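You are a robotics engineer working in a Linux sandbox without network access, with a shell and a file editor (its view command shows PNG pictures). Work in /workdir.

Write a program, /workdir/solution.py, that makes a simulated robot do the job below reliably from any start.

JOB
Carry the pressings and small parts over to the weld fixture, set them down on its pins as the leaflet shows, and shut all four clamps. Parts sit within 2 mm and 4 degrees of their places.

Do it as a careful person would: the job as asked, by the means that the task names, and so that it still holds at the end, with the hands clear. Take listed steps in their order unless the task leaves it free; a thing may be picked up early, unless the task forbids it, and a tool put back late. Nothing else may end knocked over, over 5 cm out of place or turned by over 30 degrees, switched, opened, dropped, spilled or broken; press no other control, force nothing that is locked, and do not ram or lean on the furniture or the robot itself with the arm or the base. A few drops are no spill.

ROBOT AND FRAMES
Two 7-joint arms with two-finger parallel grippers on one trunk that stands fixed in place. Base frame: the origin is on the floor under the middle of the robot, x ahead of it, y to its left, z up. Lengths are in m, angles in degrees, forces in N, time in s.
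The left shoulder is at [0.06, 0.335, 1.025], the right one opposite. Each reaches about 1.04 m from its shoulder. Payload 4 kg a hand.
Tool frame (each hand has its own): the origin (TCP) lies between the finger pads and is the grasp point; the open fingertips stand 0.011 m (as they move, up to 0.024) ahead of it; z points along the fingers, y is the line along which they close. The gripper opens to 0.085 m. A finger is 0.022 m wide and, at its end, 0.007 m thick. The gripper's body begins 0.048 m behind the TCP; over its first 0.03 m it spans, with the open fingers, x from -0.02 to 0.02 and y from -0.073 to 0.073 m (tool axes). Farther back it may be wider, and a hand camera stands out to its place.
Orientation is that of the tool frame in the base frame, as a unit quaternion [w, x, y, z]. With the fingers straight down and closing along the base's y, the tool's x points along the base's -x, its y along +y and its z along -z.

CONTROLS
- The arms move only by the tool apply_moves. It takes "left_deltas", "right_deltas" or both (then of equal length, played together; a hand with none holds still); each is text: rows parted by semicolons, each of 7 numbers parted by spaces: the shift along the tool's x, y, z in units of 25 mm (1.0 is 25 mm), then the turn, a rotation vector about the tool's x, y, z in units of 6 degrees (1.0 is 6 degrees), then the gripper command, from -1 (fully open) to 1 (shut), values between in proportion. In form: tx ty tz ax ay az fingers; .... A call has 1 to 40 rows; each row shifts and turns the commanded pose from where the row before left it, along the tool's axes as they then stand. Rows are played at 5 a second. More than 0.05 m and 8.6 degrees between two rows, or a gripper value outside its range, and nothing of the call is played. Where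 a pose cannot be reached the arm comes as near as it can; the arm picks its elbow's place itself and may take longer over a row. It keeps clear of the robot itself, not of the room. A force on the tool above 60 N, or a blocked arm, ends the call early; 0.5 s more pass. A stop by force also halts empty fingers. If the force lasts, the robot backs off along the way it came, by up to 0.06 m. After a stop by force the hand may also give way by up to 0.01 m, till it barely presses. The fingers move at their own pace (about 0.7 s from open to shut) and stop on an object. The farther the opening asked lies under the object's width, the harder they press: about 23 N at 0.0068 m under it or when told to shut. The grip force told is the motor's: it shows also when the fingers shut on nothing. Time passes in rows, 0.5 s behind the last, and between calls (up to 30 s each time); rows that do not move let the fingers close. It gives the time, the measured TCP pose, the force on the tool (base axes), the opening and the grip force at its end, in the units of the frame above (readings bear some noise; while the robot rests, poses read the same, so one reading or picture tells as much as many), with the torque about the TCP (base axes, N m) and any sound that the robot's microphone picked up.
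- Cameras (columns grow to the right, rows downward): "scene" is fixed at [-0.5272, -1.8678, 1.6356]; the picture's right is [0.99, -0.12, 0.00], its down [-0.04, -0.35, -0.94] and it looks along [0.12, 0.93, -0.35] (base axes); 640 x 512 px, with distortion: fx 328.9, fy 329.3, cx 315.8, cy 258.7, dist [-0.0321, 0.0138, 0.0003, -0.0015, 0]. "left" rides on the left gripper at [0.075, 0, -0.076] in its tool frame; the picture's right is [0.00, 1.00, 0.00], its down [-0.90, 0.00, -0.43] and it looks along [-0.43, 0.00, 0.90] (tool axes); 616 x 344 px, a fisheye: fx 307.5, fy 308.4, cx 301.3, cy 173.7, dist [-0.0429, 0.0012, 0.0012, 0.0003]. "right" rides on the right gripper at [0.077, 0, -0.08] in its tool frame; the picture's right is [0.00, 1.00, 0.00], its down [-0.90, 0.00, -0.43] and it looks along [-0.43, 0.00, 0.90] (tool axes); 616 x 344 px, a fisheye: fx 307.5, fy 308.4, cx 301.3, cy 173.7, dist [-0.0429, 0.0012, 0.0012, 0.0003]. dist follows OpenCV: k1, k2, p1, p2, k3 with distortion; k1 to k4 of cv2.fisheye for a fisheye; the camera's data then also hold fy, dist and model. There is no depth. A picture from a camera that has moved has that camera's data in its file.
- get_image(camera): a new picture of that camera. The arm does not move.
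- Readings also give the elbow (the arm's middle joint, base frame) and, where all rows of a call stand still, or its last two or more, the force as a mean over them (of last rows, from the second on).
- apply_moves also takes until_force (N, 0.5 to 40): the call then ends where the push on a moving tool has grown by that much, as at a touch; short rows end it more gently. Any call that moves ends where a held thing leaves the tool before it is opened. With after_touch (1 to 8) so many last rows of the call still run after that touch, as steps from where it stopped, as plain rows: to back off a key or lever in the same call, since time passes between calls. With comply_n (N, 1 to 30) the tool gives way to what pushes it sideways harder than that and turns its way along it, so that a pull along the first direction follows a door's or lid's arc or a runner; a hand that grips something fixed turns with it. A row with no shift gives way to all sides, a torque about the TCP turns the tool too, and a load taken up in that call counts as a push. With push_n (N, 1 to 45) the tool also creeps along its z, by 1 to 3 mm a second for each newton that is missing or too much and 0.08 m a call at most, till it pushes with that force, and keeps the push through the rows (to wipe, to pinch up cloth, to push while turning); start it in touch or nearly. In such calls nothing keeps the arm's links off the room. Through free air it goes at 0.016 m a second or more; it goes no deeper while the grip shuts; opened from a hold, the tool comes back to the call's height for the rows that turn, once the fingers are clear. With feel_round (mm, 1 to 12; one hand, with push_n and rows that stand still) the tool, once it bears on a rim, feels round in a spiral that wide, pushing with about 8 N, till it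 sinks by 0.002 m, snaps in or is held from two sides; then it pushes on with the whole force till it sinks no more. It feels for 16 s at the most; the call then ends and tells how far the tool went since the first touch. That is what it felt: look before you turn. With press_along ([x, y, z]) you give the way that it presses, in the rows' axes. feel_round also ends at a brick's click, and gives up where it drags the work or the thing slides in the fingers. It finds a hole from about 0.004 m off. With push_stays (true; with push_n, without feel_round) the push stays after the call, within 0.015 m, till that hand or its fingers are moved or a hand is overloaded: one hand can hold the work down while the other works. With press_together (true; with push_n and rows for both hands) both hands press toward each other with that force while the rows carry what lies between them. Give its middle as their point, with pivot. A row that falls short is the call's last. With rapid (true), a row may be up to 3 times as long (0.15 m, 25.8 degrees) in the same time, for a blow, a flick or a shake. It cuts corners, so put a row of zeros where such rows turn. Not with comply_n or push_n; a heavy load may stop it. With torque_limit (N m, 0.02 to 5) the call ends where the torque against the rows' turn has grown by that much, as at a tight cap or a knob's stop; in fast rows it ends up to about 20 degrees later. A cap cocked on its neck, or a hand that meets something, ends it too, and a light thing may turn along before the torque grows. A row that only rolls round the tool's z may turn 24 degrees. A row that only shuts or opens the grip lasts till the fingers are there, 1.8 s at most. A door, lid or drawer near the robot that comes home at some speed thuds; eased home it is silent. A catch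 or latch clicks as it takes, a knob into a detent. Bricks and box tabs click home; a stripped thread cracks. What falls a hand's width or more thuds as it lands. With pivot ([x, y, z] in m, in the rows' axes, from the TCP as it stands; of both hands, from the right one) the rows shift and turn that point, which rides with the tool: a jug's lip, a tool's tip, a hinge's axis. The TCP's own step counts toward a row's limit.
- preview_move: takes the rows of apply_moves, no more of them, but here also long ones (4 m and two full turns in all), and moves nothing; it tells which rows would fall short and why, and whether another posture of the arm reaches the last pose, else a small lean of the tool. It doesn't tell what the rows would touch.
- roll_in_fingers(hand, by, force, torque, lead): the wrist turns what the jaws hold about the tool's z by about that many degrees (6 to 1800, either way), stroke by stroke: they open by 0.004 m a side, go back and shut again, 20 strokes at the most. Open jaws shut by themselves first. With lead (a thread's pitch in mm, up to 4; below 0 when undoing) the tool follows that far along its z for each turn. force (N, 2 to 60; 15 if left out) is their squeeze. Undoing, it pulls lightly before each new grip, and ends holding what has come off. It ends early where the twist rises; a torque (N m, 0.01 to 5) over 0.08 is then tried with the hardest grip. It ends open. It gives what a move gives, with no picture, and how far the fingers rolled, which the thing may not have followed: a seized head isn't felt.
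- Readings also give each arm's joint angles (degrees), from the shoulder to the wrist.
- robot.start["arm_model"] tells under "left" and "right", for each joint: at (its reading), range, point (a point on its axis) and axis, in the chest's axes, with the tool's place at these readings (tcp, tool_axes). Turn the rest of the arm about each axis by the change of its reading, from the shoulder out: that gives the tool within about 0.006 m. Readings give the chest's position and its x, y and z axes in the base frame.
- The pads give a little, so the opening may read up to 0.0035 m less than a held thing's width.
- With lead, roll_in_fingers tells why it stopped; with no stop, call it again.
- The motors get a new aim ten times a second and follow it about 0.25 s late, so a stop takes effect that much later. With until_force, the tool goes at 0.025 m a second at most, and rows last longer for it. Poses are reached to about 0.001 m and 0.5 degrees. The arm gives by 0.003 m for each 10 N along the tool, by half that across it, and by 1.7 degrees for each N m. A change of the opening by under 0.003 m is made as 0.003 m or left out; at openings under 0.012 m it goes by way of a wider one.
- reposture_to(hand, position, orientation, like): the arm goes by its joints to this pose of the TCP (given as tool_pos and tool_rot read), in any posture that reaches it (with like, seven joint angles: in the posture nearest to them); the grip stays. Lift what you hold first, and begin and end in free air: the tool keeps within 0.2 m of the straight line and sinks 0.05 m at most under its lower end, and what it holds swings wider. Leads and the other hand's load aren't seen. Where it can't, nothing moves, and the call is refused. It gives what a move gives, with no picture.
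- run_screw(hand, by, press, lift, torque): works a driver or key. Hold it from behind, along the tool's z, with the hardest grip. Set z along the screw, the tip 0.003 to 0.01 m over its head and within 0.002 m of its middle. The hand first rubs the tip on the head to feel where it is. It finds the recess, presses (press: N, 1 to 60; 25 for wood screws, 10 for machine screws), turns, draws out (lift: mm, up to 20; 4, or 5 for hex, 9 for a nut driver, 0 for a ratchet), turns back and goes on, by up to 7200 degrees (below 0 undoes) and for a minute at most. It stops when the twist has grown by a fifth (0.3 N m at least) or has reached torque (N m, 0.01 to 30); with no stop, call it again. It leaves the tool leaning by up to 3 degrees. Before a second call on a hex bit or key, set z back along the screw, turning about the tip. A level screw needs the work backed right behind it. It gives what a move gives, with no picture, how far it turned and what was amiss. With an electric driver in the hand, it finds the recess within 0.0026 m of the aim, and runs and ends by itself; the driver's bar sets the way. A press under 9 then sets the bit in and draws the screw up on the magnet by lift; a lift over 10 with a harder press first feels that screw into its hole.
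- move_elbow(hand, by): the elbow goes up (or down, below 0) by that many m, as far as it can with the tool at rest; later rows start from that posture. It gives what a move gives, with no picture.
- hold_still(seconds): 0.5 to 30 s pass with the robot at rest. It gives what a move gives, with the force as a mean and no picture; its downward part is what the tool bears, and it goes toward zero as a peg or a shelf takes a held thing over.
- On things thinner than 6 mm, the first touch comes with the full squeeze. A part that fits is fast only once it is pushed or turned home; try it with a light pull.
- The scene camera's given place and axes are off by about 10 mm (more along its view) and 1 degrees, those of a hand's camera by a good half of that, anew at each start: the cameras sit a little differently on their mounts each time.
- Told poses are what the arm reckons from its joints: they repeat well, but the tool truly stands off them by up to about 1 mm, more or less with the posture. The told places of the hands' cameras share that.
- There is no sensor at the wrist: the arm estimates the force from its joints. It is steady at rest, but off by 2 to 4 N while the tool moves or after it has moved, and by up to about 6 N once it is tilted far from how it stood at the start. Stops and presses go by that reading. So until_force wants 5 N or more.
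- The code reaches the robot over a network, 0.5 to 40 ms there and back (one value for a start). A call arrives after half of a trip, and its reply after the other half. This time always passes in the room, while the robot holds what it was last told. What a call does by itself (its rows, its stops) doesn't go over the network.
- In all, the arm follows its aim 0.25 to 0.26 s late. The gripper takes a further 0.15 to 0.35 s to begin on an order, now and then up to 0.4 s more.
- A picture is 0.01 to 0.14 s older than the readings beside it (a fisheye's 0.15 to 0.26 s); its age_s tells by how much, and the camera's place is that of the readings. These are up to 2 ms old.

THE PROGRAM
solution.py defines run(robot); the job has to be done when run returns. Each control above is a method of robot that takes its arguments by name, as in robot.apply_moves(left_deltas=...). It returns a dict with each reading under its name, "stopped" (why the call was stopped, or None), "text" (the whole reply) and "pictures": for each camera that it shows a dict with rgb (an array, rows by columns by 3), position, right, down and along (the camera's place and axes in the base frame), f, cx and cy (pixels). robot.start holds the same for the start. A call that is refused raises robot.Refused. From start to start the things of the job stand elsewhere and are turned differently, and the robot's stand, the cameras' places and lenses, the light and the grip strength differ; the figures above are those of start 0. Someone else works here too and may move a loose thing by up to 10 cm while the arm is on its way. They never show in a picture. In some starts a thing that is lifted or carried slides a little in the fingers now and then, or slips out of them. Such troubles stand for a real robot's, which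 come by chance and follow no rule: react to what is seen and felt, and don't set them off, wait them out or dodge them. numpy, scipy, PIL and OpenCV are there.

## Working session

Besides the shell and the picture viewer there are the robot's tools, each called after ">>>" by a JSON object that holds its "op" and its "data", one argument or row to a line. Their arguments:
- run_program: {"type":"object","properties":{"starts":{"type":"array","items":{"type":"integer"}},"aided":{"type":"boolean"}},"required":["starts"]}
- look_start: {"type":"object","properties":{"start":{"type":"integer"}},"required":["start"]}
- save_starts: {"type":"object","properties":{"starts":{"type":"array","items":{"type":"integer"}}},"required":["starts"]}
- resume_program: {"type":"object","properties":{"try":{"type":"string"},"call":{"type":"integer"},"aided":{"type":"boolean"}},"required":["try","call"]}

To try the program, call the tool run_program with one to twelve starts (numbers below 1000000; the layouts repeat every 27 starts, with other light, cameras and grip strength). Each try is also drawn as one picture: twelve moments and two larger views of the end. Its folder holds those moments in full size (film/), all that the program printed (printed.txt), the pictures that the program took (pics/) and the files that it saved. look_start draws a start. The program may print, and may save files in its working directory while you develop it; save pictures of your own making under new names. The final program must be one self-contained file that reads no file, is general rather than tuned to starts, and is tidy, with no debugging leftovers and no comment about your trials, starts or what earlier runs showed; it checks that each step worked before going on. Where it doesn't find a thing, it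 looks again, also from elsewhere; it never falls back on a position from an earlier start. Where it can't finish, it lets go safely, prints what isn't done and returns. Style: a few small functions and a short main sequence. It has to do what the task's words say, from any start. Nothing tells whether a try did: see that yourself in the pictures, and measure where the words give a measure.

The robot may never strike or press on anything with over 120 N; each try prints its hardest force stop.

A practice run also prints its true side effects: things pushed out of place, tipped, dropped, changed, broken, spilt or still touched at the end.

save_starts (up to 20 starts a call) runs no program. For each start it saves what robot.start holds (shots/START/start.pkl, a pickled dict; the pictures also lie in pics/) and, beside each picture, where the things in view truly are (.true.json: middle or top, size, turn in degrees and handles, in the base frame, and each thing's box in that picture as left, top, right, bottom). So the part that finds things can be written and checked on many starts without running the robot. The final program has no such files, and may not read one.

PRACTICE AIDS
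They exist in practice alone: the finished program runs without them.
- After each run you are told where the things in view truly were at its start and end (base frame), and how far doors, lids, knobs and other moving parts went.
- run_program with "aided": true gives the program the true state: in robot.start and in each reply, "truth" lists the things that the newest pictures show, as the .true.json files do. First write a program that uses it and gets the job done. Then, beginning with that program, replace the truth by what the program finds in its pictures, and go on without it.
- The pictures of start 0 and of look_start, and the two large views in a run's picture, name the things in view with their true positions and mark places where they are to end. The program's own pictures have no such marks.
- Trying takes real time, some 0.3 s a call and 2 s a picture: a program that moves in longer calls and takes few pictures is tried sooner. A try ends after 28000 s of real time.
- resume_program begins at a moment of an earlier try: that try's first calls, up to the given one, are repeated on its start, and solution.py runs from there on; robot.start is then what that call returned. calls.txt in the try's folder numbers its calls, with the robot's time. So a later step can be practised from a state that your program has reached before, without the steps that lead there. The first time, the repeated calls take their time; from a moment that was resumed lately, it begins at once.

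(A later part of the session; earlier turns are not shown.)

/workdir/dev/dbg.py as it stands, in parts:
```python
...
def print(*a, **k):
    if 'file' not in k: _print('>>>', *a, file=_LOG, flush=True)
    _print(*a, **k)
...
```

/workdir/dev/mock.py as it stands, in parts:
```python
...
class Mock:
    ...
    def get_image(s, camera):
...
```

View /workdir/runs/030_start239/film.png

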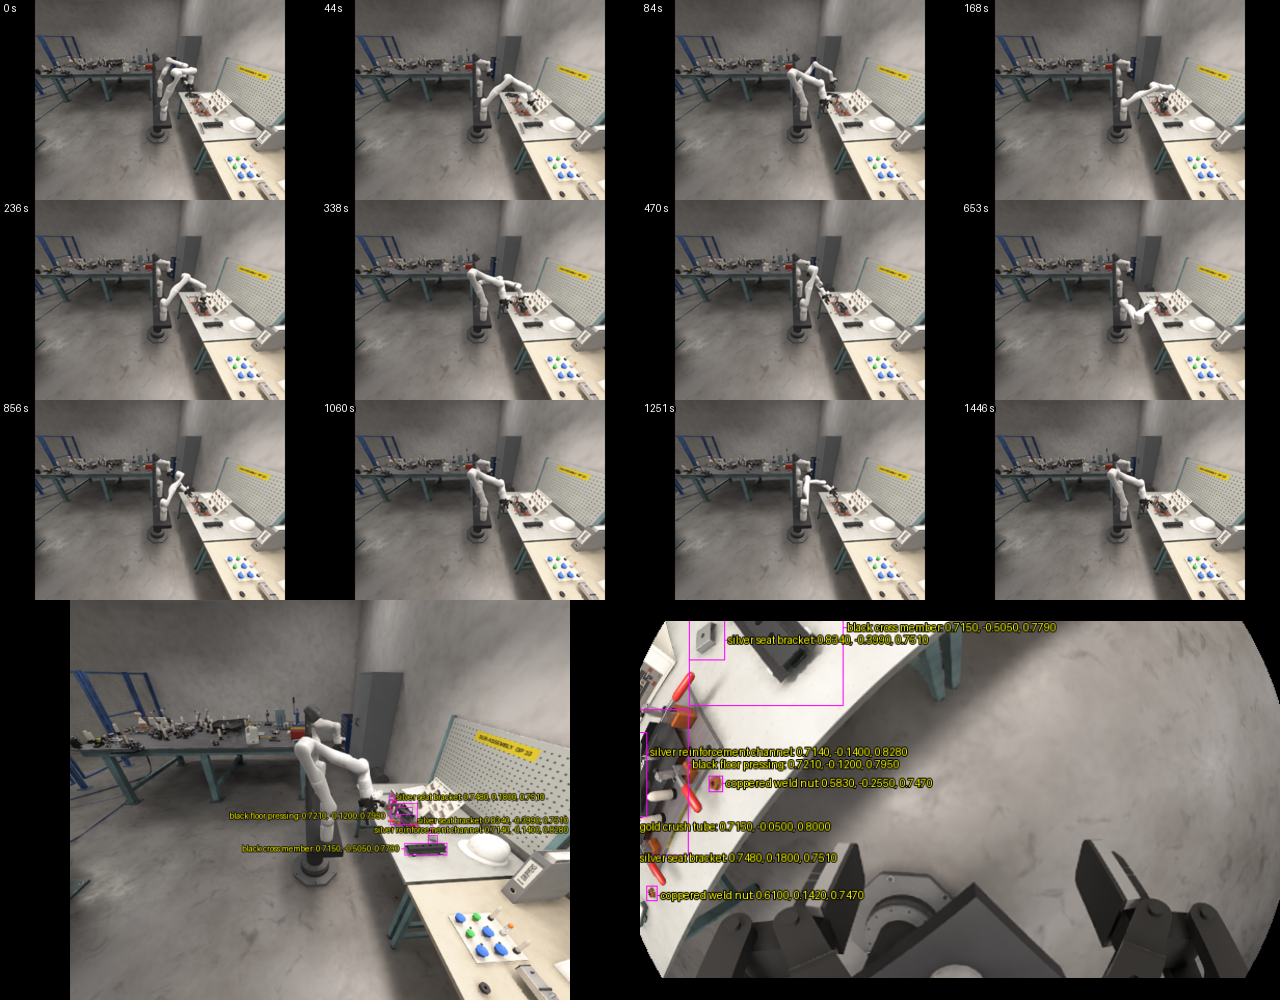

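```bash
cd /workdir; ls runs/030_start239 runs/030_start239/pics | head -30; ls runs/030_start239/pics | wc -l; sed -n 95,135p runs/030_start239/calls.txt | cut -c1-220
```

```text
runs/030_start239:
calls.txt
film
film.png
pics
printed.txt
solution.py

runs/030_start239/pics:
000_left.json
000_left.png
000_right.json
000_right.png
000_scene.json
000_scene.png
002_left.json
002_left.png
004_right.json
004_right.png
013_right.json
013_right.png
016_right.json
016_right.png
020_right.json
020_right.png
024_right.json
024_right.png
027_right.json
027_right.png
031_right.json
400
95 173.6 s apply_moves
96 174.7 s apply_moves
97 176.0 s apply_moves
98 177.0 s hold_still
99 177.0 s get_image
100 178.7 s apply_moves
101 182.1 s apply_moves
102 183.1 s hold_still
103 183.1 s get_image
104 184.6 s apply_moves
105 185.6 s hold_still
106 185.6 s get_image
107 188.8 s apply_moves
108 189.9 s apply_moves
109 192.2 s apply_moves
110 195.6 s apply_moves
111 196.6 s hold_still
112 196.6 s get_image
113 198.2 s apply_moves
114 199.2 s hold_still
115 199.2 s get_image
116 202.9 s apply_moves
117 204.0 s apply_moves
118 205.3 s apply_moves
119 206.3 s hold_still
120 206.3 s get_image
121 207.4 s apply_moves
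122 210.7 s apply_moves
123 211.7 s hold_still
124 211.7 s get_image
125 213.4 s apply_moves
126 214.4 s hold_still
127 214.4 s get_image
128 217.2 s apply_moves
129 218.3 s apply_moves
130 220.7 s apply_moves
131 223.5 s apply_moves
132 224.5 s hold_still
133 224.5 s get_image
134 225.4 s apply_moves
135 226.4 s hold_still
```

```bash
cd /workdir && cat > dev/mont.py <<'EOF'
import sys,glob,os,cv2,numpy as np
run,a,b=sys.argv[1],int(sys.argv[2]),int(sys.argv[3]); step=int(sys.argv[4]) if len(sys.argv)>4 else 1
fs=[f for f in sorted(glob.glob(f'/workdir/runs/{run}/pics/*.png')) if a<=int(os.path.basename(f).split('_')[0])<=b and 'scene' not in f][::step]
print([os.path.basename(f) for f in fs])
ims=[]
for f in fs[:20]:
    im=cv2.imread(f)[:, 100:516].copy(); cv2.putText(im,os.path.basename(f)[:-4],(5,20),0,.6,(0,255,0),2); ims.append(cv2.resize(im,None,fx=.92,fy=.92,interpolation=cv2.INTER_AREA))
while len(ims)%4: ims.append(ims[0]*0)
cv2.imwrite('/tmp/m.png',np.vstack([np.hstack(ims[i:i+4]) for i in range(0,len(ims),4)]))
EOF
python3 dev/mont.py 030_start239 88 165; cat runs/030_start239/pics/099_*.json | head -50
```

```text
['091_left.png', '100_right.png', '103_right.png', '110_right.png', '114_right.png', '119_right.png', '124_right.png', '127_right.png', '134_right.png', '138_right.png', '143_right.png', '148_right.png', '151_right.png', '158_right.png', '161_right.png', '165_right.png']cat: 'runs/030_start239/pics/099_*.json': No such file or directory
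```

View /tmp/m.png

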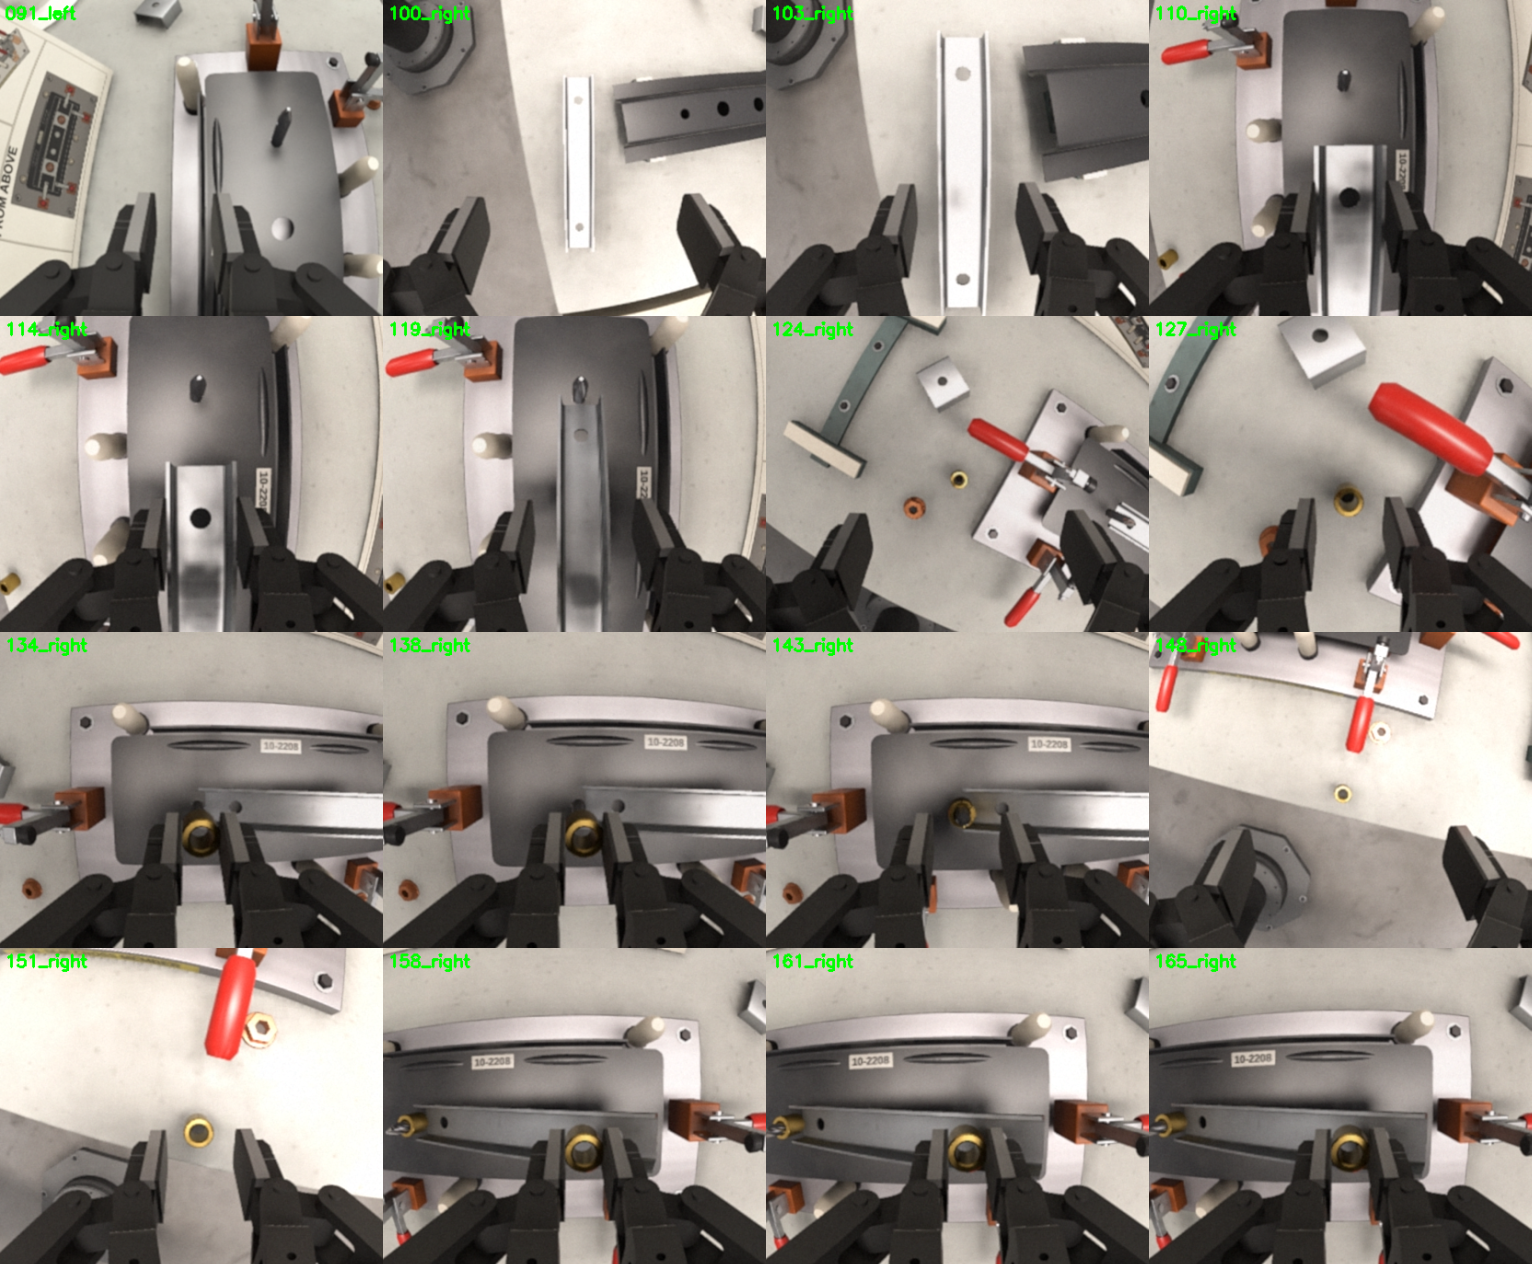

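```bash
cd /workdir && grep -nE "CHANNEL|in hand" runs/029_start212/trace.txt | sed -n 1,60p | cut -c1-200 | grep -vE "match|refit<match" | tail -32; python3 - <<'EOF'
import cv2,numpy as np,glob,os
def get(run,n): return cv2.imread(glob.glob(f'/workdir/runs/{run}/pics/{n:03d}_*.png')[0])
print([os.path.basename(f) for f in sorted(glob.glob('/workdir/runs/029_start212/pics/*.png'))][22:36])
a=[get('030_start239',n) for n in (103,110,114,119)]
b=[get('029_start212',n) for n in (103,110,114,119)]
cv2.imwrite('/tmp/m.png',np.vstack([np.hstack([i[:,110:500] for i in x]) for x in (a,b)]))
EOF
cat runs/030_start239/pics/110_right.json; cat runs/030_start239/pics/114_right.json
```

```text
78:[118.6  212]   in hand [  0.4   0.8 185.5] yaw -0.2 tilt 12.3 slid [ 1.2 -0.6 -1.2 -0.  -0.4 -0. ]
83:[121.0  218]   in hand [ -0.7  -0.2 109.6] yaw -0.1 tilt 9.8 slid [ 0.5 -0.9 -1.7 -0.1 -1.2 -0. ]
99:[132.3  241] PLAN CHANNEL [-175.7 -420.5   -0.4] yaw 172.1 tilt 0.0 cost 8.0 right w 31 tilt 20 twist 116 81 to [ 0.  0. 44.] yaw -0.0 tilt 0.0 out [0. 0. 0.] [0. 0. 0.]
105:[149.5  260]     fit CHANNEL refit<measure q 0.96 moved [ 0.6 -1.6  0.   0.   0.  -1.1] [-175.3 -422.2   -0.4] yaw -9.0 tilt 0.0 
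108:[152.1  264]     fit CHANNEL refit<measure q 0.83 moved [-0.   0.1  0.   0.   0.   0. ] [-175.3 -422.2   -0.4] yaw -9.0 tilt 0.0 
115:[165.4  278]     fit CHANNEL trial<best_of q 0.94 moved [ 0.6 -0.4  0.5  0.3 -0.   0. ] [  2.2  -0.9 136.7] yaw -0.1 tilt 0.2 
116:[165.4  278]   in hand [  2.2  -0.9 136.7] yaw -0.1 tilt 0.2 slid [ 0.6 -0.4  0.5  0.3 -0.   0. ]
120:[167.5  283]     fit CHANNEL trial<best_of q 0.97 moved [ 1.  -0.5  0.5  0.2 -0.   0. ] [  0.7  -0.4 110.6] yaw 0.4 tilt 0.4 
121:[167.5  283]   in hand [  0.7  -0.4 110.6] yaw 0.4 tilt 0.4 slid [ 1.  -0.5  0.5  0.2 -0.  -0. ]
136:[177.0  291]     fit CHANNEL refit<let_go q 0.98 moved [ 0.   0.2  0.5  0.  -0.2 -0.2] [ 0.3 -0.1 44.5] yaw 0.0 tilt 0.2 
151:[195.1  314]   in hand [ -0.7  70.5 121.2] yaw -0.3 tilt 0.2 slid [ 0.5  0.5 -0.5 -0.   0.1  0. ]
156:[197.0  319]   in hand [ -1.1  70.6 112. ] yaw 0.2 tilt 0.1 slid [ 0.7  0.2 -0.4 -0.   0.   0. ]
186:[222.9  356]   in hand [  0.2 -70.3 121.4] yaw -0.2 tilt 0.2 slid [-0.   0.4 -0.1  0.   0.   0. ]
191:[224.9  360]   in hand [ -1.  -68.4 110.9] yaw 0.4 tilt 0.5 slid [-0.4  0.5 -0.   0.   0.1 -0. ]
221:[254.2  400]   in hand [  1.4   1.3 184.2] yaw -0.3 tilt 2.1 slid [ 0.1  0.7  0.2  0.  -0.   0. ]
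226:[256.7  405]   in hand [ -0.5  -0.2 111.1] yaw 0.3 tilt 0.5 slid [ 0.4  0.4  0.6 -0.3  0.   0. ]
263:[296.0  459]   in hand [  0.5  69.6 115.7] yaw -0.3 tilt 0.7 slid [ 1.9 -0.4  1.   0.  -0.5 -0. ]
268:[298.0  463]   in hand [ -0.2  69.4 119.1] yaw -0.0 tilt 0.2 slid [ 1.7 -0.1  0.9  0.  -0.4 -0. ]
301:[338.4  512]   in hand [  2.2 -69.1 122.9] yaw -0.2 tilt 1.3 slid [ 1.2  0.3  0.2 -0.  -1.5  0. ]
306:[340.3  518]   in hand [ -1.2 -69.1 119.5] yaw 0.4 tilt 0.4 slid [ 1.4  0.4  0.  -0.  -1.6  0. ]
336:[367.1  565]   in hand [  0.7  70.6 121.3] yaw 0.0 tilt 0.4 slid [ 0.1  0.4  0.2  0.  -0.1 -0. ]
341:[369.0  571]   in hand [ -1.4  69.8 111.1] yaw 0.3 tilt 0.4 slid [-0.2  0.1  0.2  0.  -0.   0. ]
371:[397.9  623]   in hand [ -0.5 -69.3 122.1] yaw -0.0 tilt 0.3 slid [-0.4  0.2  0.3  0.  -0.1  0. ]
376:[399.9  627]   in hand [ -0.8 -70.9 110.1] yaw -0.0 tilt 0.4 slid [-0.3 -0.3  0.3  0.  -0.  -0. ]
['083_left.png', '086_left.png', '092_left.png', '101_right.png', '104_right.png', '111_right.png', '115_right.png', '120_right.png', '125_right.png', '128_right.png', '135_right.png', '138_right.png', '144_right.png', '148_right.png']
{"position": [0.7143, -0.0772, 1.0086], "right": [1.0, 0.0019, 0.0008], "down": [0.0018, -0.9944, 0.1058], "along": [0.001, -0.1058, -0.9944], "f": 307.5, "cx": 301.3, "cy": 173.7, "fy": 308.4, "dist": [-0.0429, 0.0012, 0.0012, 0.0003], "model": "fisheye", "age_s": 0.199}{"position": [0.7145, -0.0765, 0.9812], "right": [1.0, -0.0001, -0.0058], "down": [0.0006, -0.9937, 0.1119], "along": [-0.0058, -0.1119, -0.9937], "f": 307.5, "cx": 301.3, "cy": 173.7, "fy": 308.4, "dist": [-0.0429, 0.0012, 0.0012, 0.0003], "model": "fisheye", "age_s": 0.189}Traceback (most recent call last):
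  File "<stdin>", line 5, in <module>
  File "<stdin>", line 2, in get
IndexError: list index out of range
```

View /tmp/m.png

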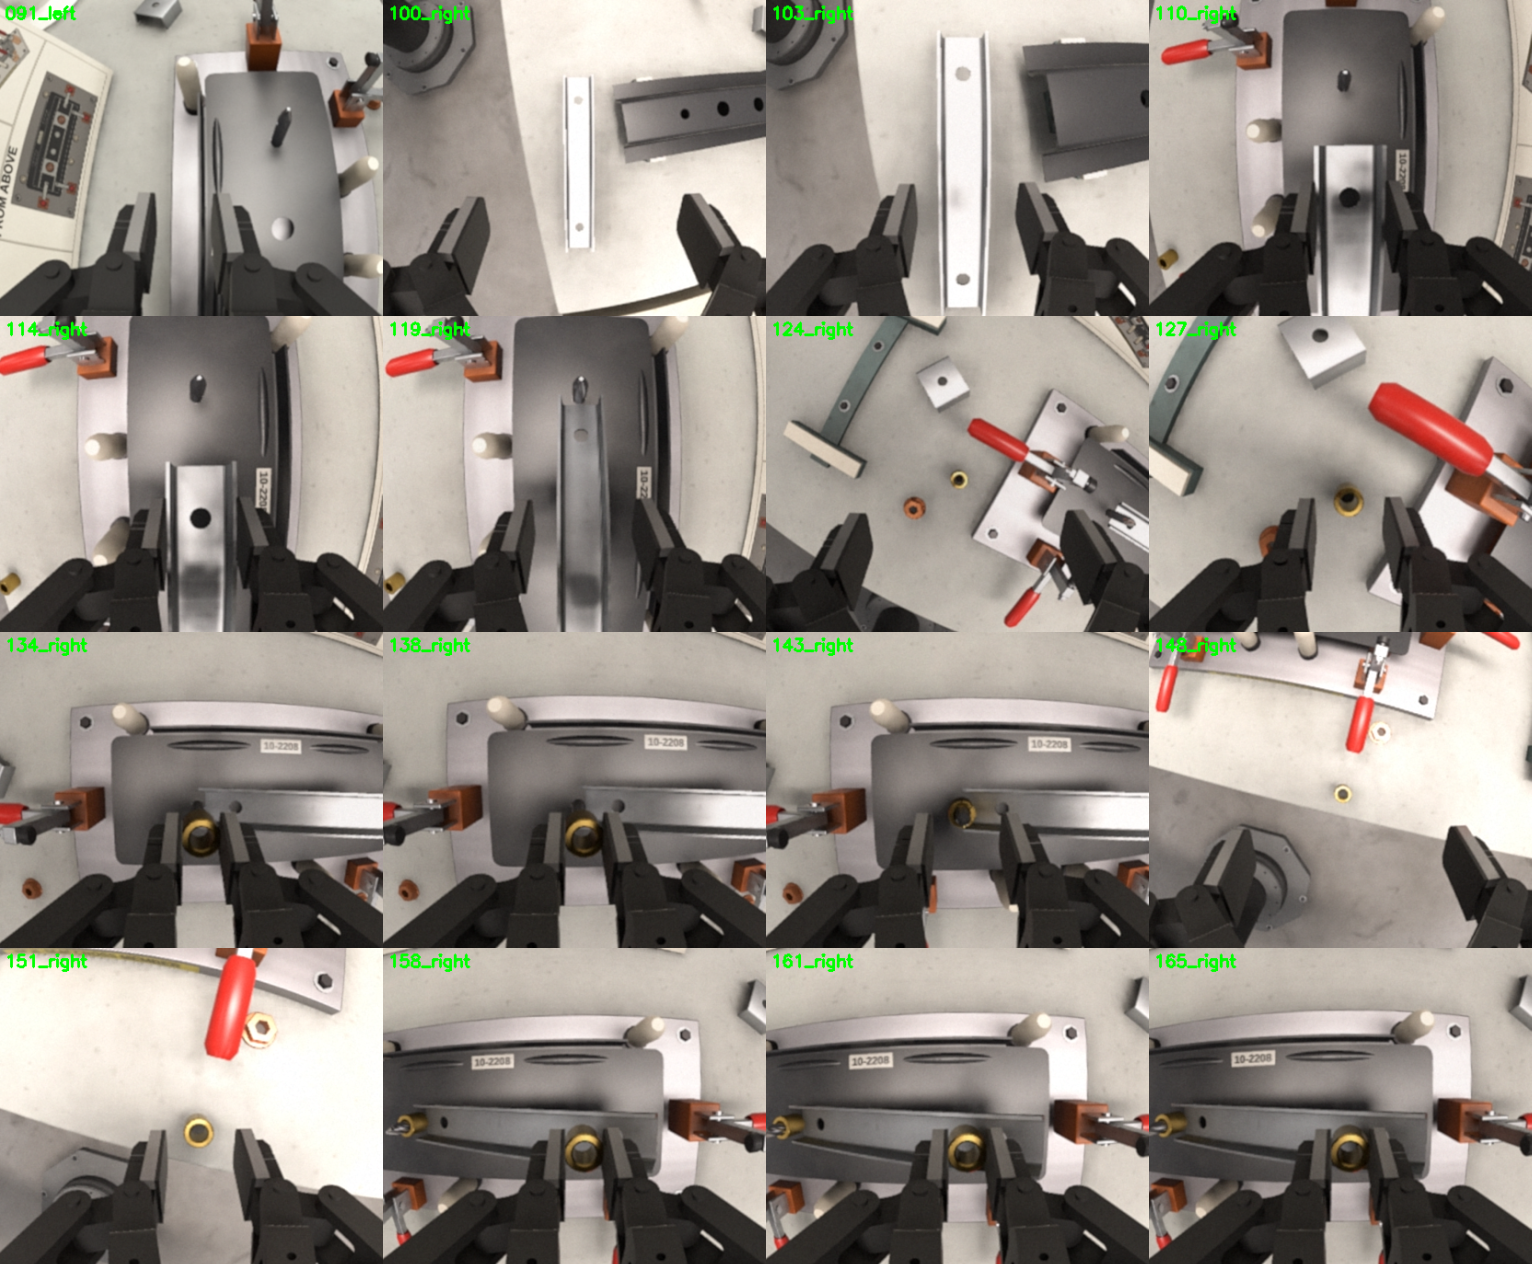

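```bash
cd /workdir && python3 - <<'EOF'
import cv2,numpy as np,glob,os
def get(run,n): return cv2.imread(glob.glob(f'/workdir/runs/{run}/pics/{n:03d}_*.png')[0])
a=[get('030_start239',n) for n in (103,110,114,119)]
b=[get('029_start212',n) for n in (104,111,115,120)]
cv2.imwrite('/tmp/m2.png',np.vstack([np.hstack([i[:,150:450] for i in x]) for x in (a,b)]))
EOF
ls runs/030_start246/pics | grep png | tr '\n' ' ' | cut -c 600-1600; python3 dev/mont.py 030_start246 232 290
```

```text
 183_right.png 186_right.png 193_right.png 196_right.png 201_right.png 206_right.png 209_right.png 216_right.png 219_right.png 224_right.png 229_right.png 232_right.png 238_right.png 241_right.png 247_right.png 251_right.png 254_right.png 264_right.png 267_right.png 272_right.png 277_right.png 282_right.png 287_right.png 290_right.png 293_right.png 296_right.png 299_right.png 302_right.png 306_right.png 309_right.png 312_right.png 317_right.png 322_right.png 327_right.png 333_right.png 336_right.png 339_right.png 342_right.png 345_right.png 348_right.png 351_right.png 354_right.png 361_right.png 366_right.png 369_right.png 372_right.png 375_right.png 378_right.png 381_right.png 384_right.png 387_right.png 391_right.png 395_right.png 398_right.png 401_right.png 404_right.png 407_right.png 410_right.png 413_right.png 417_right.png 420_right.png 423_right.png 426_right.png 430_right.png 436_right.png 441_right.png 446_right.png 451_right.png 456_right.png 461_right.png 467_right.png 472_ri
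['232_right.png', '238_right.png', '241_right.png', '247_right.png', '251_right.png', '254_right.png', '264_right.png', '267_right.png', '272_right.png', '277_right.png', '282_right.png', '287_right.png', '290_right.png']
```

View /tmp/m2.png

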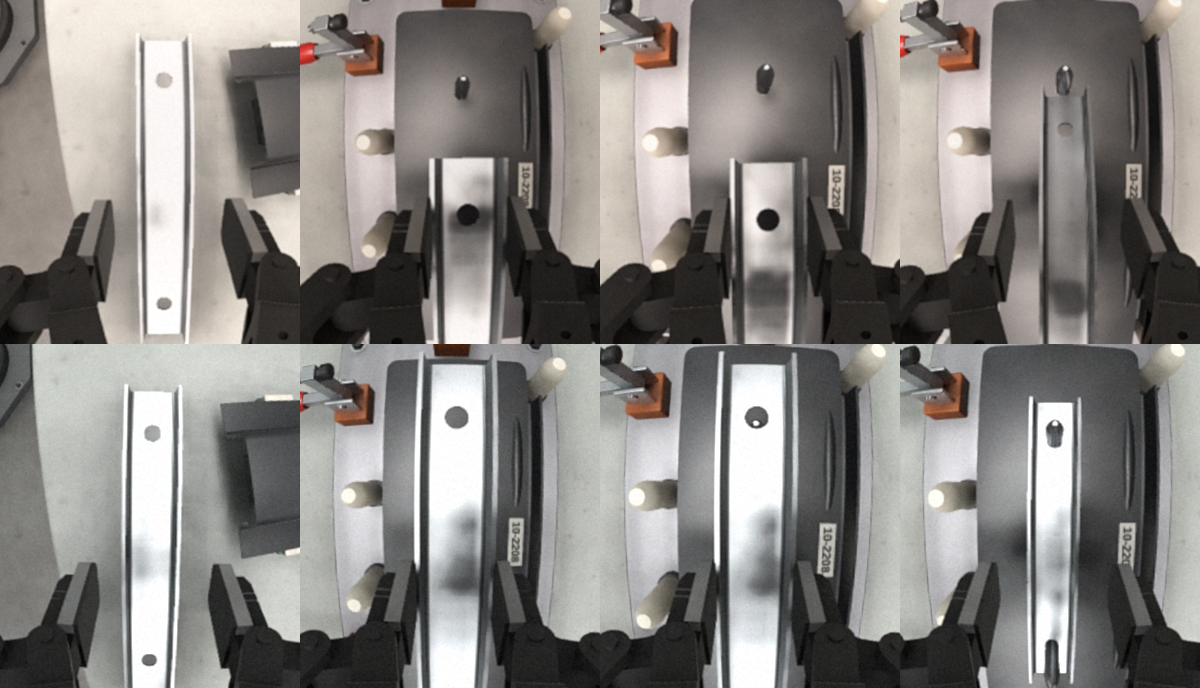

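View /tmp/m.png

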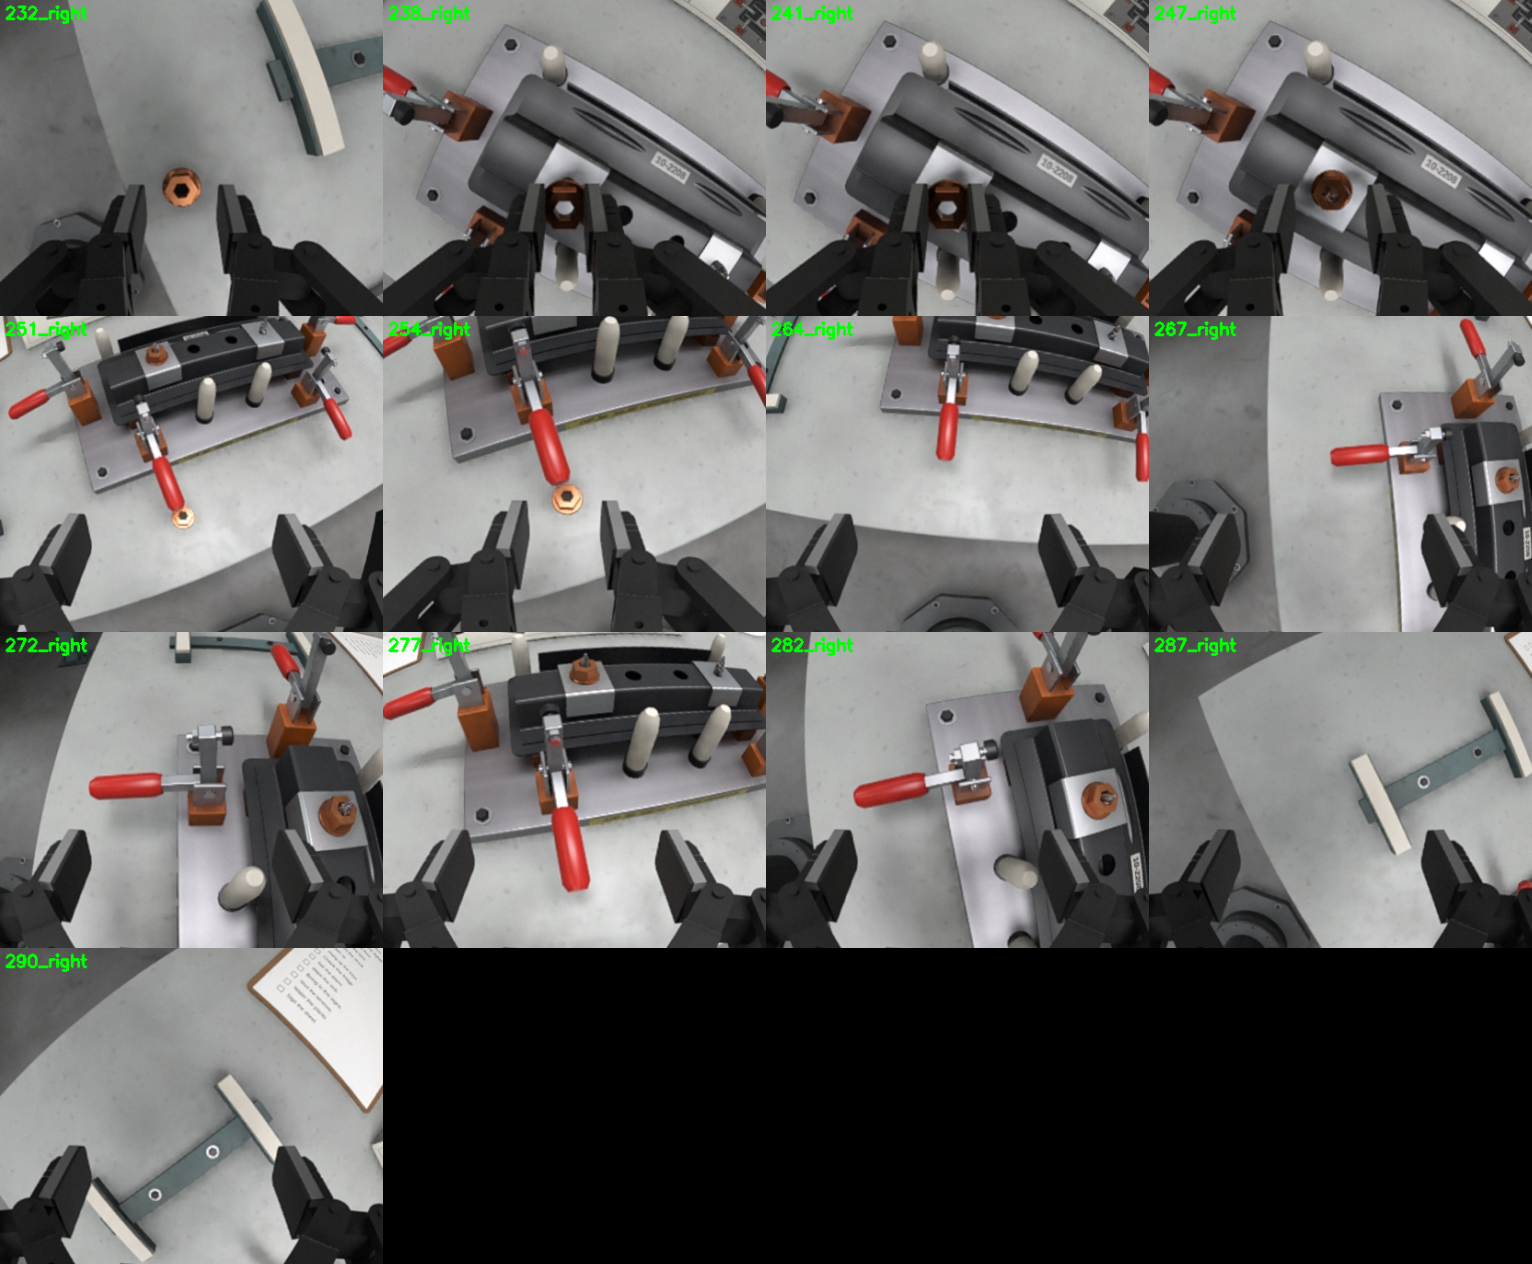

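```bash
cd /workdir && sed -n 76,100p runs/030_start239/calls.txt | tr '\n' ';'; echo; sed -n 236,256p runs/030_start246/calls.txt | tr '\n' ';'; echo; grep -c get_image runs/030_start246/calls.txt; python3 - <<'EOF'
import glob,os
for run,want in (('030_start239',(100,103,110)),('030_start246',(251,254,264))):
    calls=[l.split() for l in open(f'/workdir/runs/{run}/calls.txt') if 'get_image' in l]
    pics=[int(os.path.basename(f)[:3]) for f in sorted(glob.glob(f'/workdir/runs/{run}/pics/*.png')) if not os.path.basename(f).startswith('000')]
    print(run,[(p,c[:2]) for p,c in zip(pics,calls) if p in want])
EOF
cat dev/dbg.py | head -70
```

```text
76 131.8 s apply_moves;77 140.8 s apply_moves;78 142.3 s reposture_to;79 145.4 s reposture_to;80 150.1 s apply_moves;81 151.1 s hold_still;82 151.1 s get_image;83 152.7 s apply_moves;84 153.7 s hold_still;85 153.7 s get_image;86 157.4 s apply_moves;87 159.2 s apply_moves;88 161.5 s apply_moves;89 166.4 s apply_moves;90 167.4 s hold_still;91 167.4 s get_image;92 168.5 s apply_moves;93 169.5 s hold_still;94 169.5 s get_image;95 173.6 s apply_moves;96 174.7 s apply_moves;97 176.0 s apply_moves;98 177.0 s hold_still;99 177.0 s get_image;100 178.7 s apply_moves;
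236 398.1 s apply_moves;237 399.2 s hold_still;238 399.2 s get_image;239 400.4 s apply_moves;240 405.5 s apply_moves;241 406.7 s apply_moves;242 407.8 s hold_still;243 407.8 s get_image;244 408.9 s apply_moves;245 412.9 s apply_moves;246 413.8 s apply_moves;247 414.9 s hold_still;248 414.9 s get_image;249 415.8 s apply_moves;250 423.5 s apply_moves;251 424.5 s hold_still;252 424.6 s get_image;253 427.3 s apply_moves;254 428.3 s hold_still;255 428.3 s get_image;256 431.3 s apply_moves;
130
030_start239 [(100, ['82', '151.1']), (103, ['85', '153.7']), (110, ['91', '167.4'])]
030_start246 [(251, ['219', '360.4']), (254, ['222', '363.2']), (264, ['231', '379.5'])]


# ---- development tracing (not part of the final program)
import pickle as _pickle, time as _time, sys as _sys
np.set_printoptions(precision=2, suppress=True, linewidth=200, legacy='1.25')
_T0 = _time.time(); _SHOTS = []; _CLOCK = [0]; _B = []; _LOG = open('trace.txt', 'w')
def _say(*a): print('[%5.1f %4d]' % (_CLOCK[0], _time.time() - _T0), *a, file=_LOG, flush=True)
def _who(n=2):
    f = _sys._getframe(n); out = []
    while f and len(out) < 2:
        if not f.f_code.co_name.startswith(('_', '<')) and f.f_code.co_name not in ('go', 'feel', 'play', 'ranked'): out.append(f.f_code.co_name)
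        f = f.f_back
    return '<'.join(out)
def _loc(p):
    if not _B or _B[0].fixture is None: return p[:3, 3].round(1)
    q = inv(_B[0].fixture) @ p; return '%s yaw %.1f tilt %.1f' % (q[:3, 3].round(1), heading(q[:3, 0]), tilt_of(q))
_init = Bench.__init__
def _binit(self, robot): _init(self, robot); _B[:] = [self]
Bench.__init__ = _binit
_NOW = [None]; _K = {'black cross member': 'cross member', 'black floor pressing': 'floor pressing', 'coppered weld nut': 'weld nut', 'gold crush tube': 'crush tube', 'silver reinforcement channel': 'channel', 'silver seat bracket': 'seat bracket'}
def _true(t):
    if not t or _NOW[0] is None: return ''
    t = t['things'] if isinstance(t, dict) else t
    return 'TRUE ' + '; '.join('%s yaw %s tilt %s' % (put(inv(_B[0].fixture), np.array(x['centre']) * 1000).round(1), x.get('yaw'), x.get('tilt')) for x in t if _K.get(x['name']) == _NOW[0])
def _look(self):
    self.readings.update(self.robot.hold_still(seconds=.5))
    self.aim = self.tool; _r = self.robot.get_image(camera=self.name)
    pic = dict(_r['pictures'][self.name]); pic['truth'] = _r.get('truth'); v = View(pic, self.mount, self.tool, self.opening)
    pic['cam'] = self.name; pic['tag'] = _who(); pic['mount'] = self.mount.copy()
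    pic['read'] = {k: x for k, x in self.readings.items() if k not in ('pictures', 'text', 'truth', 'arm_model')}
    if _B: pic['state'] = dict(fixture=_B[0].fixture, levers=dict(_B[0].levers), parts=[(p.kind.name, p.pose, p.seat) for p in _B[0].parts], lies=[[l is p.lie for l in p.kind.lies].index(True) for p in _B[0].parts])
    pic['rgb'] = cv2.imencode('.png', pic['rgb'])[1]
    v.number = len(_SHOTS); _SHOTS.append(0)
    with open('shots.pkl', 'ab') as f: _pickle.dump(pic, f)
    _say('look #%d' % v.number, self.name, pic['tag'], _true(pic['truth'])); return v
Arm.look = _look
_play = Arm.play
def _dplay(self, poses, **o):
    ok = _play(self, poses, **o); _CLOCK[0] = self.readings['clock']
    _say('  move', _who(), len(poses), o or '', '' if ok else 'FAIL %s' % (str(self.readings['stopped'])[:90] if self.readings['stopped'] else 'REACH'), 'err', between(poses[-1], self.tool).round(1), 'F', self.read('contact_force'), 'w %.1f' % self.opening, 'at', put(inv(_B[0].fixture), self.tool[:3, 3]).round() if _B[0].fixture is not None else '', 'q', self.read('joint angles').round().astype(int),
         'SOUND ' + str(self.readings.get('sound')) if self.readings.get('sound') else '')
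    return ok
Arm.play = _dplay
_rep = Arm.reposture
def _drep(self, pose):
    ok = _rep(self, pose); _CLOCK[0] = self.readings['clock']; _say('  reposture', self.name, _who(), ok, self.read('joint angles').round().astype(int)); return ok
Arm.reposture = _drep
_fit = fit; _FITS = open('fits.pkl', 'wb')
_NAMES = {id(globals()[n]): n for n in ('OPEN_PADS', 'FIXTURE', 'LEVER', 'FLOOR', 'CHANNEL', 'TUBE', 'CROSS', 'BRACKET', 'NUT')}
for _k in KINDS:
    for _n, _l in enumerate(_k.lies[1:]): _NAMES[id(_l.shape)] = _NAMES[id(_k.lies[0].shape)] + str(_n + 1); globals()[_NAMES[id(_l.shape)]] = _l.shape
def fit(shape, pose, views, *a, **k):
    out, q = _fit(shape, pose, views, *a, **k); who = _who()
    if 'match' not in who:
        _say('    fit', _NAMES[id(shape)], who, 'q %.2f' % q, 'moved', between(pose, out).round(1), _loc(out), views[0].mount if 'mount_slack' in k else '')
        _pickle.dump((_NAMES[id(shape)], who, [v.number for v in views], pose, out, q), _FITS); _FITS.flush()
    return out, q
_match = Bench.match
def _dmatch(self, ground, part, lie):
    out = _match(self, ground, part, lie); _NOW[0] = part.kind.name if 'explore' not in _who() else None
    seen = (ranked(out, FAINT) or [None])[0]
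    if seen or 'explore' in _who():
        _say('  match', _who(), _NAMES[id(lie.shape)], *(('%.2f' % seen.merit, _loc(seen.pose)) if seen else ('0.00', None)))
        if seen: _pickle.dump((_NAMES[id(lie.shape)], 'match', [ground.views[-1].number], seen.pose, seen.pose, seen.merit), _FITS); _FITS.flush()
    return out
Bench.match = _dmatch
_seek = Bench.seek
def _dseek(self, part, *a):
    _NOW[0] = part.kind.name; _say('SEEK', part.kind.name); ok = _seek(self, part, *a)
    _say('SOUGHT', part.kind.name, ok, *((_NAMES[id(part.lie.shape)], _loc(part.pose)) if ok else ())); return ok
```

```bash
cd /workdir && sed -n 221,232p runs/030_start246/calls.txt | tr '\n' ';'; cat > solution.py <<'EOF'
def run(robot):
    s = robot.start
    print({k: s[k] for k in s if k.startswith('right_') or k in ('stopped', 'sound', 'clock')})
    for cam in ('right', 'scene'):
        r = robot.get_image(camera=cam)
        t = r['truth']; t = t['things'] if isinstance(t, dict) else t
        print(cam, [(x['name'], x['centre'], x.get('yaw'), x.get('tilt')) for x in t if 'channel' in x['name'] or 'nut' in x['name']])
EOF
```

```text
221 363.1 s hold_still;222 363.2 s get_image;223 368.6 s apply_moves;224 369.9 s apply_moves;225 373.5 s apply_moves;226 374.2 s apply_moves;227 375.6 s apply_moves;228 376.9 s apply_moves;229 378.4 s apply_moves;230 379.5 s hold_still;231 379.5 s get_image;232 384.0 s apply_moves;
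```

>>> {"op": "resume_program", "data": {
  "try": "030_start239",
  "call": 88,
  "aided": true
}}

```text
start 239: the program ran to its end; ended at 162 s after 2 calls; force stops 0; side effects: wf liner is still touched; picture: runs/031_start239/film.png
truly, at the start (base frame, m): black floor pressing middle [0.712, 0.283, 0.777], turned -22.0 degrees; silver reinforcement channel middle [0.538, -0.541, 0.748], turned 81.0 degrees; black cross member middle [0.715, -0.505, 0.779], turned 0.0 degrees; gold crush tube middle [0.508, -0.23, 0.753], turned -1.0 degrees; silver seat bracket middle [0.748, 0.18, 0.751], turned 148.0 degrees; coppered weld nut middle [0.61, 0.142, 0.747], turned 9.0 degrees; gold crush tube middle [0.665, 0.114, 0.753], turned -128.0 degrees; silver seat bracket middle [0.834, -0.399, 0.751], turned -118.0 degrees; coppered weld nut middle [0.583, -0.255, 0.747], turned 125.0 degrees; right front clamp lever middle [0.6, -0.228, 0.805], turned to 95.0 degrees (shut 0.0, open 95.0); left front clamp lever middle [0.6, -0.012, 0.805], turned to 95.0 degrees (shut 0.0, open 95.0); left end clamp lever middle [0.715, 0.083, 0.835], turned to 95.0 degrees (shut 0.0, open 95.0); right end clamp lever middle [0.715, -0.323, 0.835], turned to 95.0 degrees (shut 0.0, open 95.0)
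truly, at the end (base frame, m): black floor pressing middle [0.721, -0.12, 0.795], turned -90.0 degrees; silver reinforcement channel middle [0.526, -0.607, 0.793], turned 80.0 degrees; black cross member middle [0.715, -0.505, 0.779], turned 0.0 degrees; gold crush tube middle [0.508, -0.23, 0.753], turned -1.0 degrees; silver seat bracket middle [0.748, 0.18, 0.751], turned 148.0 degrees; coppered weld nut middle [0.61, 0.142, 0.747], turned 9.0 degrees; gold crush tube middle [0.665, 0.114, 0.753], turned -128.0 degrees; silver seat bracket middle [0.834, -0.399, 0.751], turned -118.0 degrees; coppered weld nut middle [0.583, -0.255, 0.747], turned 125.0 degrees; right end clamp lever middle [0.715, -0.323, 0.835], turned to 95.0 degrees (shut 0.0, open 95.0); right front clamp lever middle [0.6, -0.228, 0.805], turned to 95.0 degrees (shut 0.0, open 95.0)
truly, parts that move: right front clamp lever turns from 0 (shut) to 95 (open) degrees: 95 at the start, 95 to 95 on the way, 95 at the end; left front clamp lever turns from 0 (shut) to 95 (open) degrees: 95 at the start, 95 to 95 on the way, 95 at the end; left end clamp lever turns from 0 (shut) to 95 (open) degrees: 95 at the start, 95 to 95 on the way, 95 at the end; right end clamp lever turns from 0 (shut) to 95 (open) degrees: 95 at the start, 95 to 95 on the way, 95 at the end
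{'stopped': None, 'clock': 161.5, 'right_tool_pos': [0.5369, -0.5453, 0.8153], 'right_tool_rot': [-0.113, 0.751, 0.638, 0.131], 'right_contact_force': [1.8, -0.3, -1.3], 'right_moment': [0.04, -0.09, 0.07], 'right_width': 0.0307, 'right_finger_force': 33.9, 'right_joint angles': [-44.6, 50.2, -17.9, 79.8, -5.3, 59.4, 115.7], 'right_elbow': [0.285, -0.56, 1.2949]}
right [('silver reinforcement channel', [0.526, -0.607, 0.793], 80.0, 0), ('coppered weld nut', [0.61, 0.142, 0.747], 9.0, 0), ('coppered weld nut', [0.583, -0.255, 0.747], 125.0, 0)]
scene [('silver reinforcement channel', [0.526, -0.607, 0.793], 80.0, 0), ('coppered weld nut', [0.61, 0.142, 0.747], 9.0, 0), ('coppered weld nut', [0.583, -0.255, 0.747], 125.0, 0)]
```

>>> {"op": "resume_program", "data": {
  "try": "030_start239",
  "call": 86,
  "aided": true
}}

```text
start 239: the program ran to its end; ended at 157 s after 2 calls; force stops 0; side effects: none; picture: runs/032_start239/film.png
truly, at the start (base frame, m): black floor pressing middle [0.712, 0.283, 0.777], turned -22.0 degrees; silver reinforcement channel middle [0.538, -0.541, 0.748], turned 81.0 degrees; black cross member middle [0.715, -0.505, 0.779], turned 0.0 degrees; gold crush tube middle [0.508, -0.23, 0.753], turned -1.0 degrees; silver seat bracket middle [0.748, 0.18, 0.751], turned 148.0 degrees; coppered weld nut middle [0.61, 0.142, 0.747], turned 9.0 degrees; gold crush tube middle [0.665, 0.114, 0.753], turned -128.0 degrees; silver seat bracket middle [0.834, -0.399, 0.751], turned -118.0 degrees; coppered weld nut middle [0.583, -0.255, 0.747], turned 125.0 degrees; right front clamp lever middle [0.6, -0.228, 0.805], turned to 95.0 degrees (shut 0.0, open 95.0); left front clamp lever middle [0.6, -0.012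, 0.805], turned to 95.0 degrees (shut 0.0, open 95.0); left end clamp lever middle [0.715, 0.083, 0.835], turned to 95.0 degrees (shut 0.0, open 95.0); right end clamp lever middle [0.715, -0.323, 0.835], turned to 95.0 degrees (shut 0.0, open 95.0)
truly, at the end (base frame, m): black floor pressing middle [0.721, -0.12, 0.795], turned -90.0 degrees; silver reinforcement channel middle [0.524, -0.607, 0.748], turned 81.0 degrees; black cross member middle [0.715, -0.505, 0.779], turned 0.0 degrees; gold crush tube middle [0.508, -0.23, 0.753], turned -1.0 degrees; silver seat bracket middle [0.748, 0.18, 0.751], turned 148.0 degrees; coppered weld nut middle [0.61, 0.142, 0.747], turned 9.0 degrees; gold crush tube middle [0.665, 0.114, 0.753], turned -128.0 degrees; silver seat bracket middle [0.834, -0.399, 0.751], turned -118.0 degrees; coppered weld nut middle [0.583, -0.255, 0.747], turned 125.0 degrees; right end clamp lever middle [0.715, -0.323, 0.835], turned to 95.0 degrees (shut 0.0, open 95.0); right front clamp lever middle [0.6, -0.228, 0.805], turned to 95.0 degrees (shut 0.0, open 95.0)
truly, parts that move: right front clamp lever turns from 0 (shut) to 95 (open) degrees: 95 at the start, 95 to 95 on the way, 95 at the end; left front clamp lever turns from 0 (shut) to 95 (open) degrees: 95 at the start, 95 to 95 on the way, 95 at the end; left end clamp lever turns from 0 (shut) to 95 (open) degrees: 95 at the start, 95 to 95 on the way, 95 at the end; right end clamp lever turns from 0 (shut) to 95 (open) degrees: 95 at the start, 95 to 95 on the way, 95 at the end
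{'stopped': None, 'clock': 157.4, 'right_tool_pos': [0.5371, -0.5456, 0.7697], 'right_tool_rot': [-0.112, 0.749, 0.641, 0.129], 'right_contact_force': [-0.4, -0.9, 1.5], 'right_moment': [0.14, -0.49, 0.24], 'right_width': 0.0465, 'right_finger_force': 0.0, 'right_joint angles': [-44.2, 54.4, -17.3, 80.8, -4.9, 54.5, 117.1], 'right_elbow': [0.301, -0.572, 1.2709]}
right [('silver reinforcement channel', [0.524, -0.607, 0.748], 81.0, 0), ('coppered weld nut', [0.61, 0.142, 0.747], 9.0, 0), ('coppered weld nut', [0.583, -0.255, 0.747], 125.0, 0)]
scene [('silver reinforcement channel', [0.524, -0.607, 0.748], 81.0, 0), ('coppered weld nut', [0.61, 0.142, 0.747], 9.0, 0), ('coppered weld nut', [0.583, -0.255, 0.747], 125.0, 0)]
```

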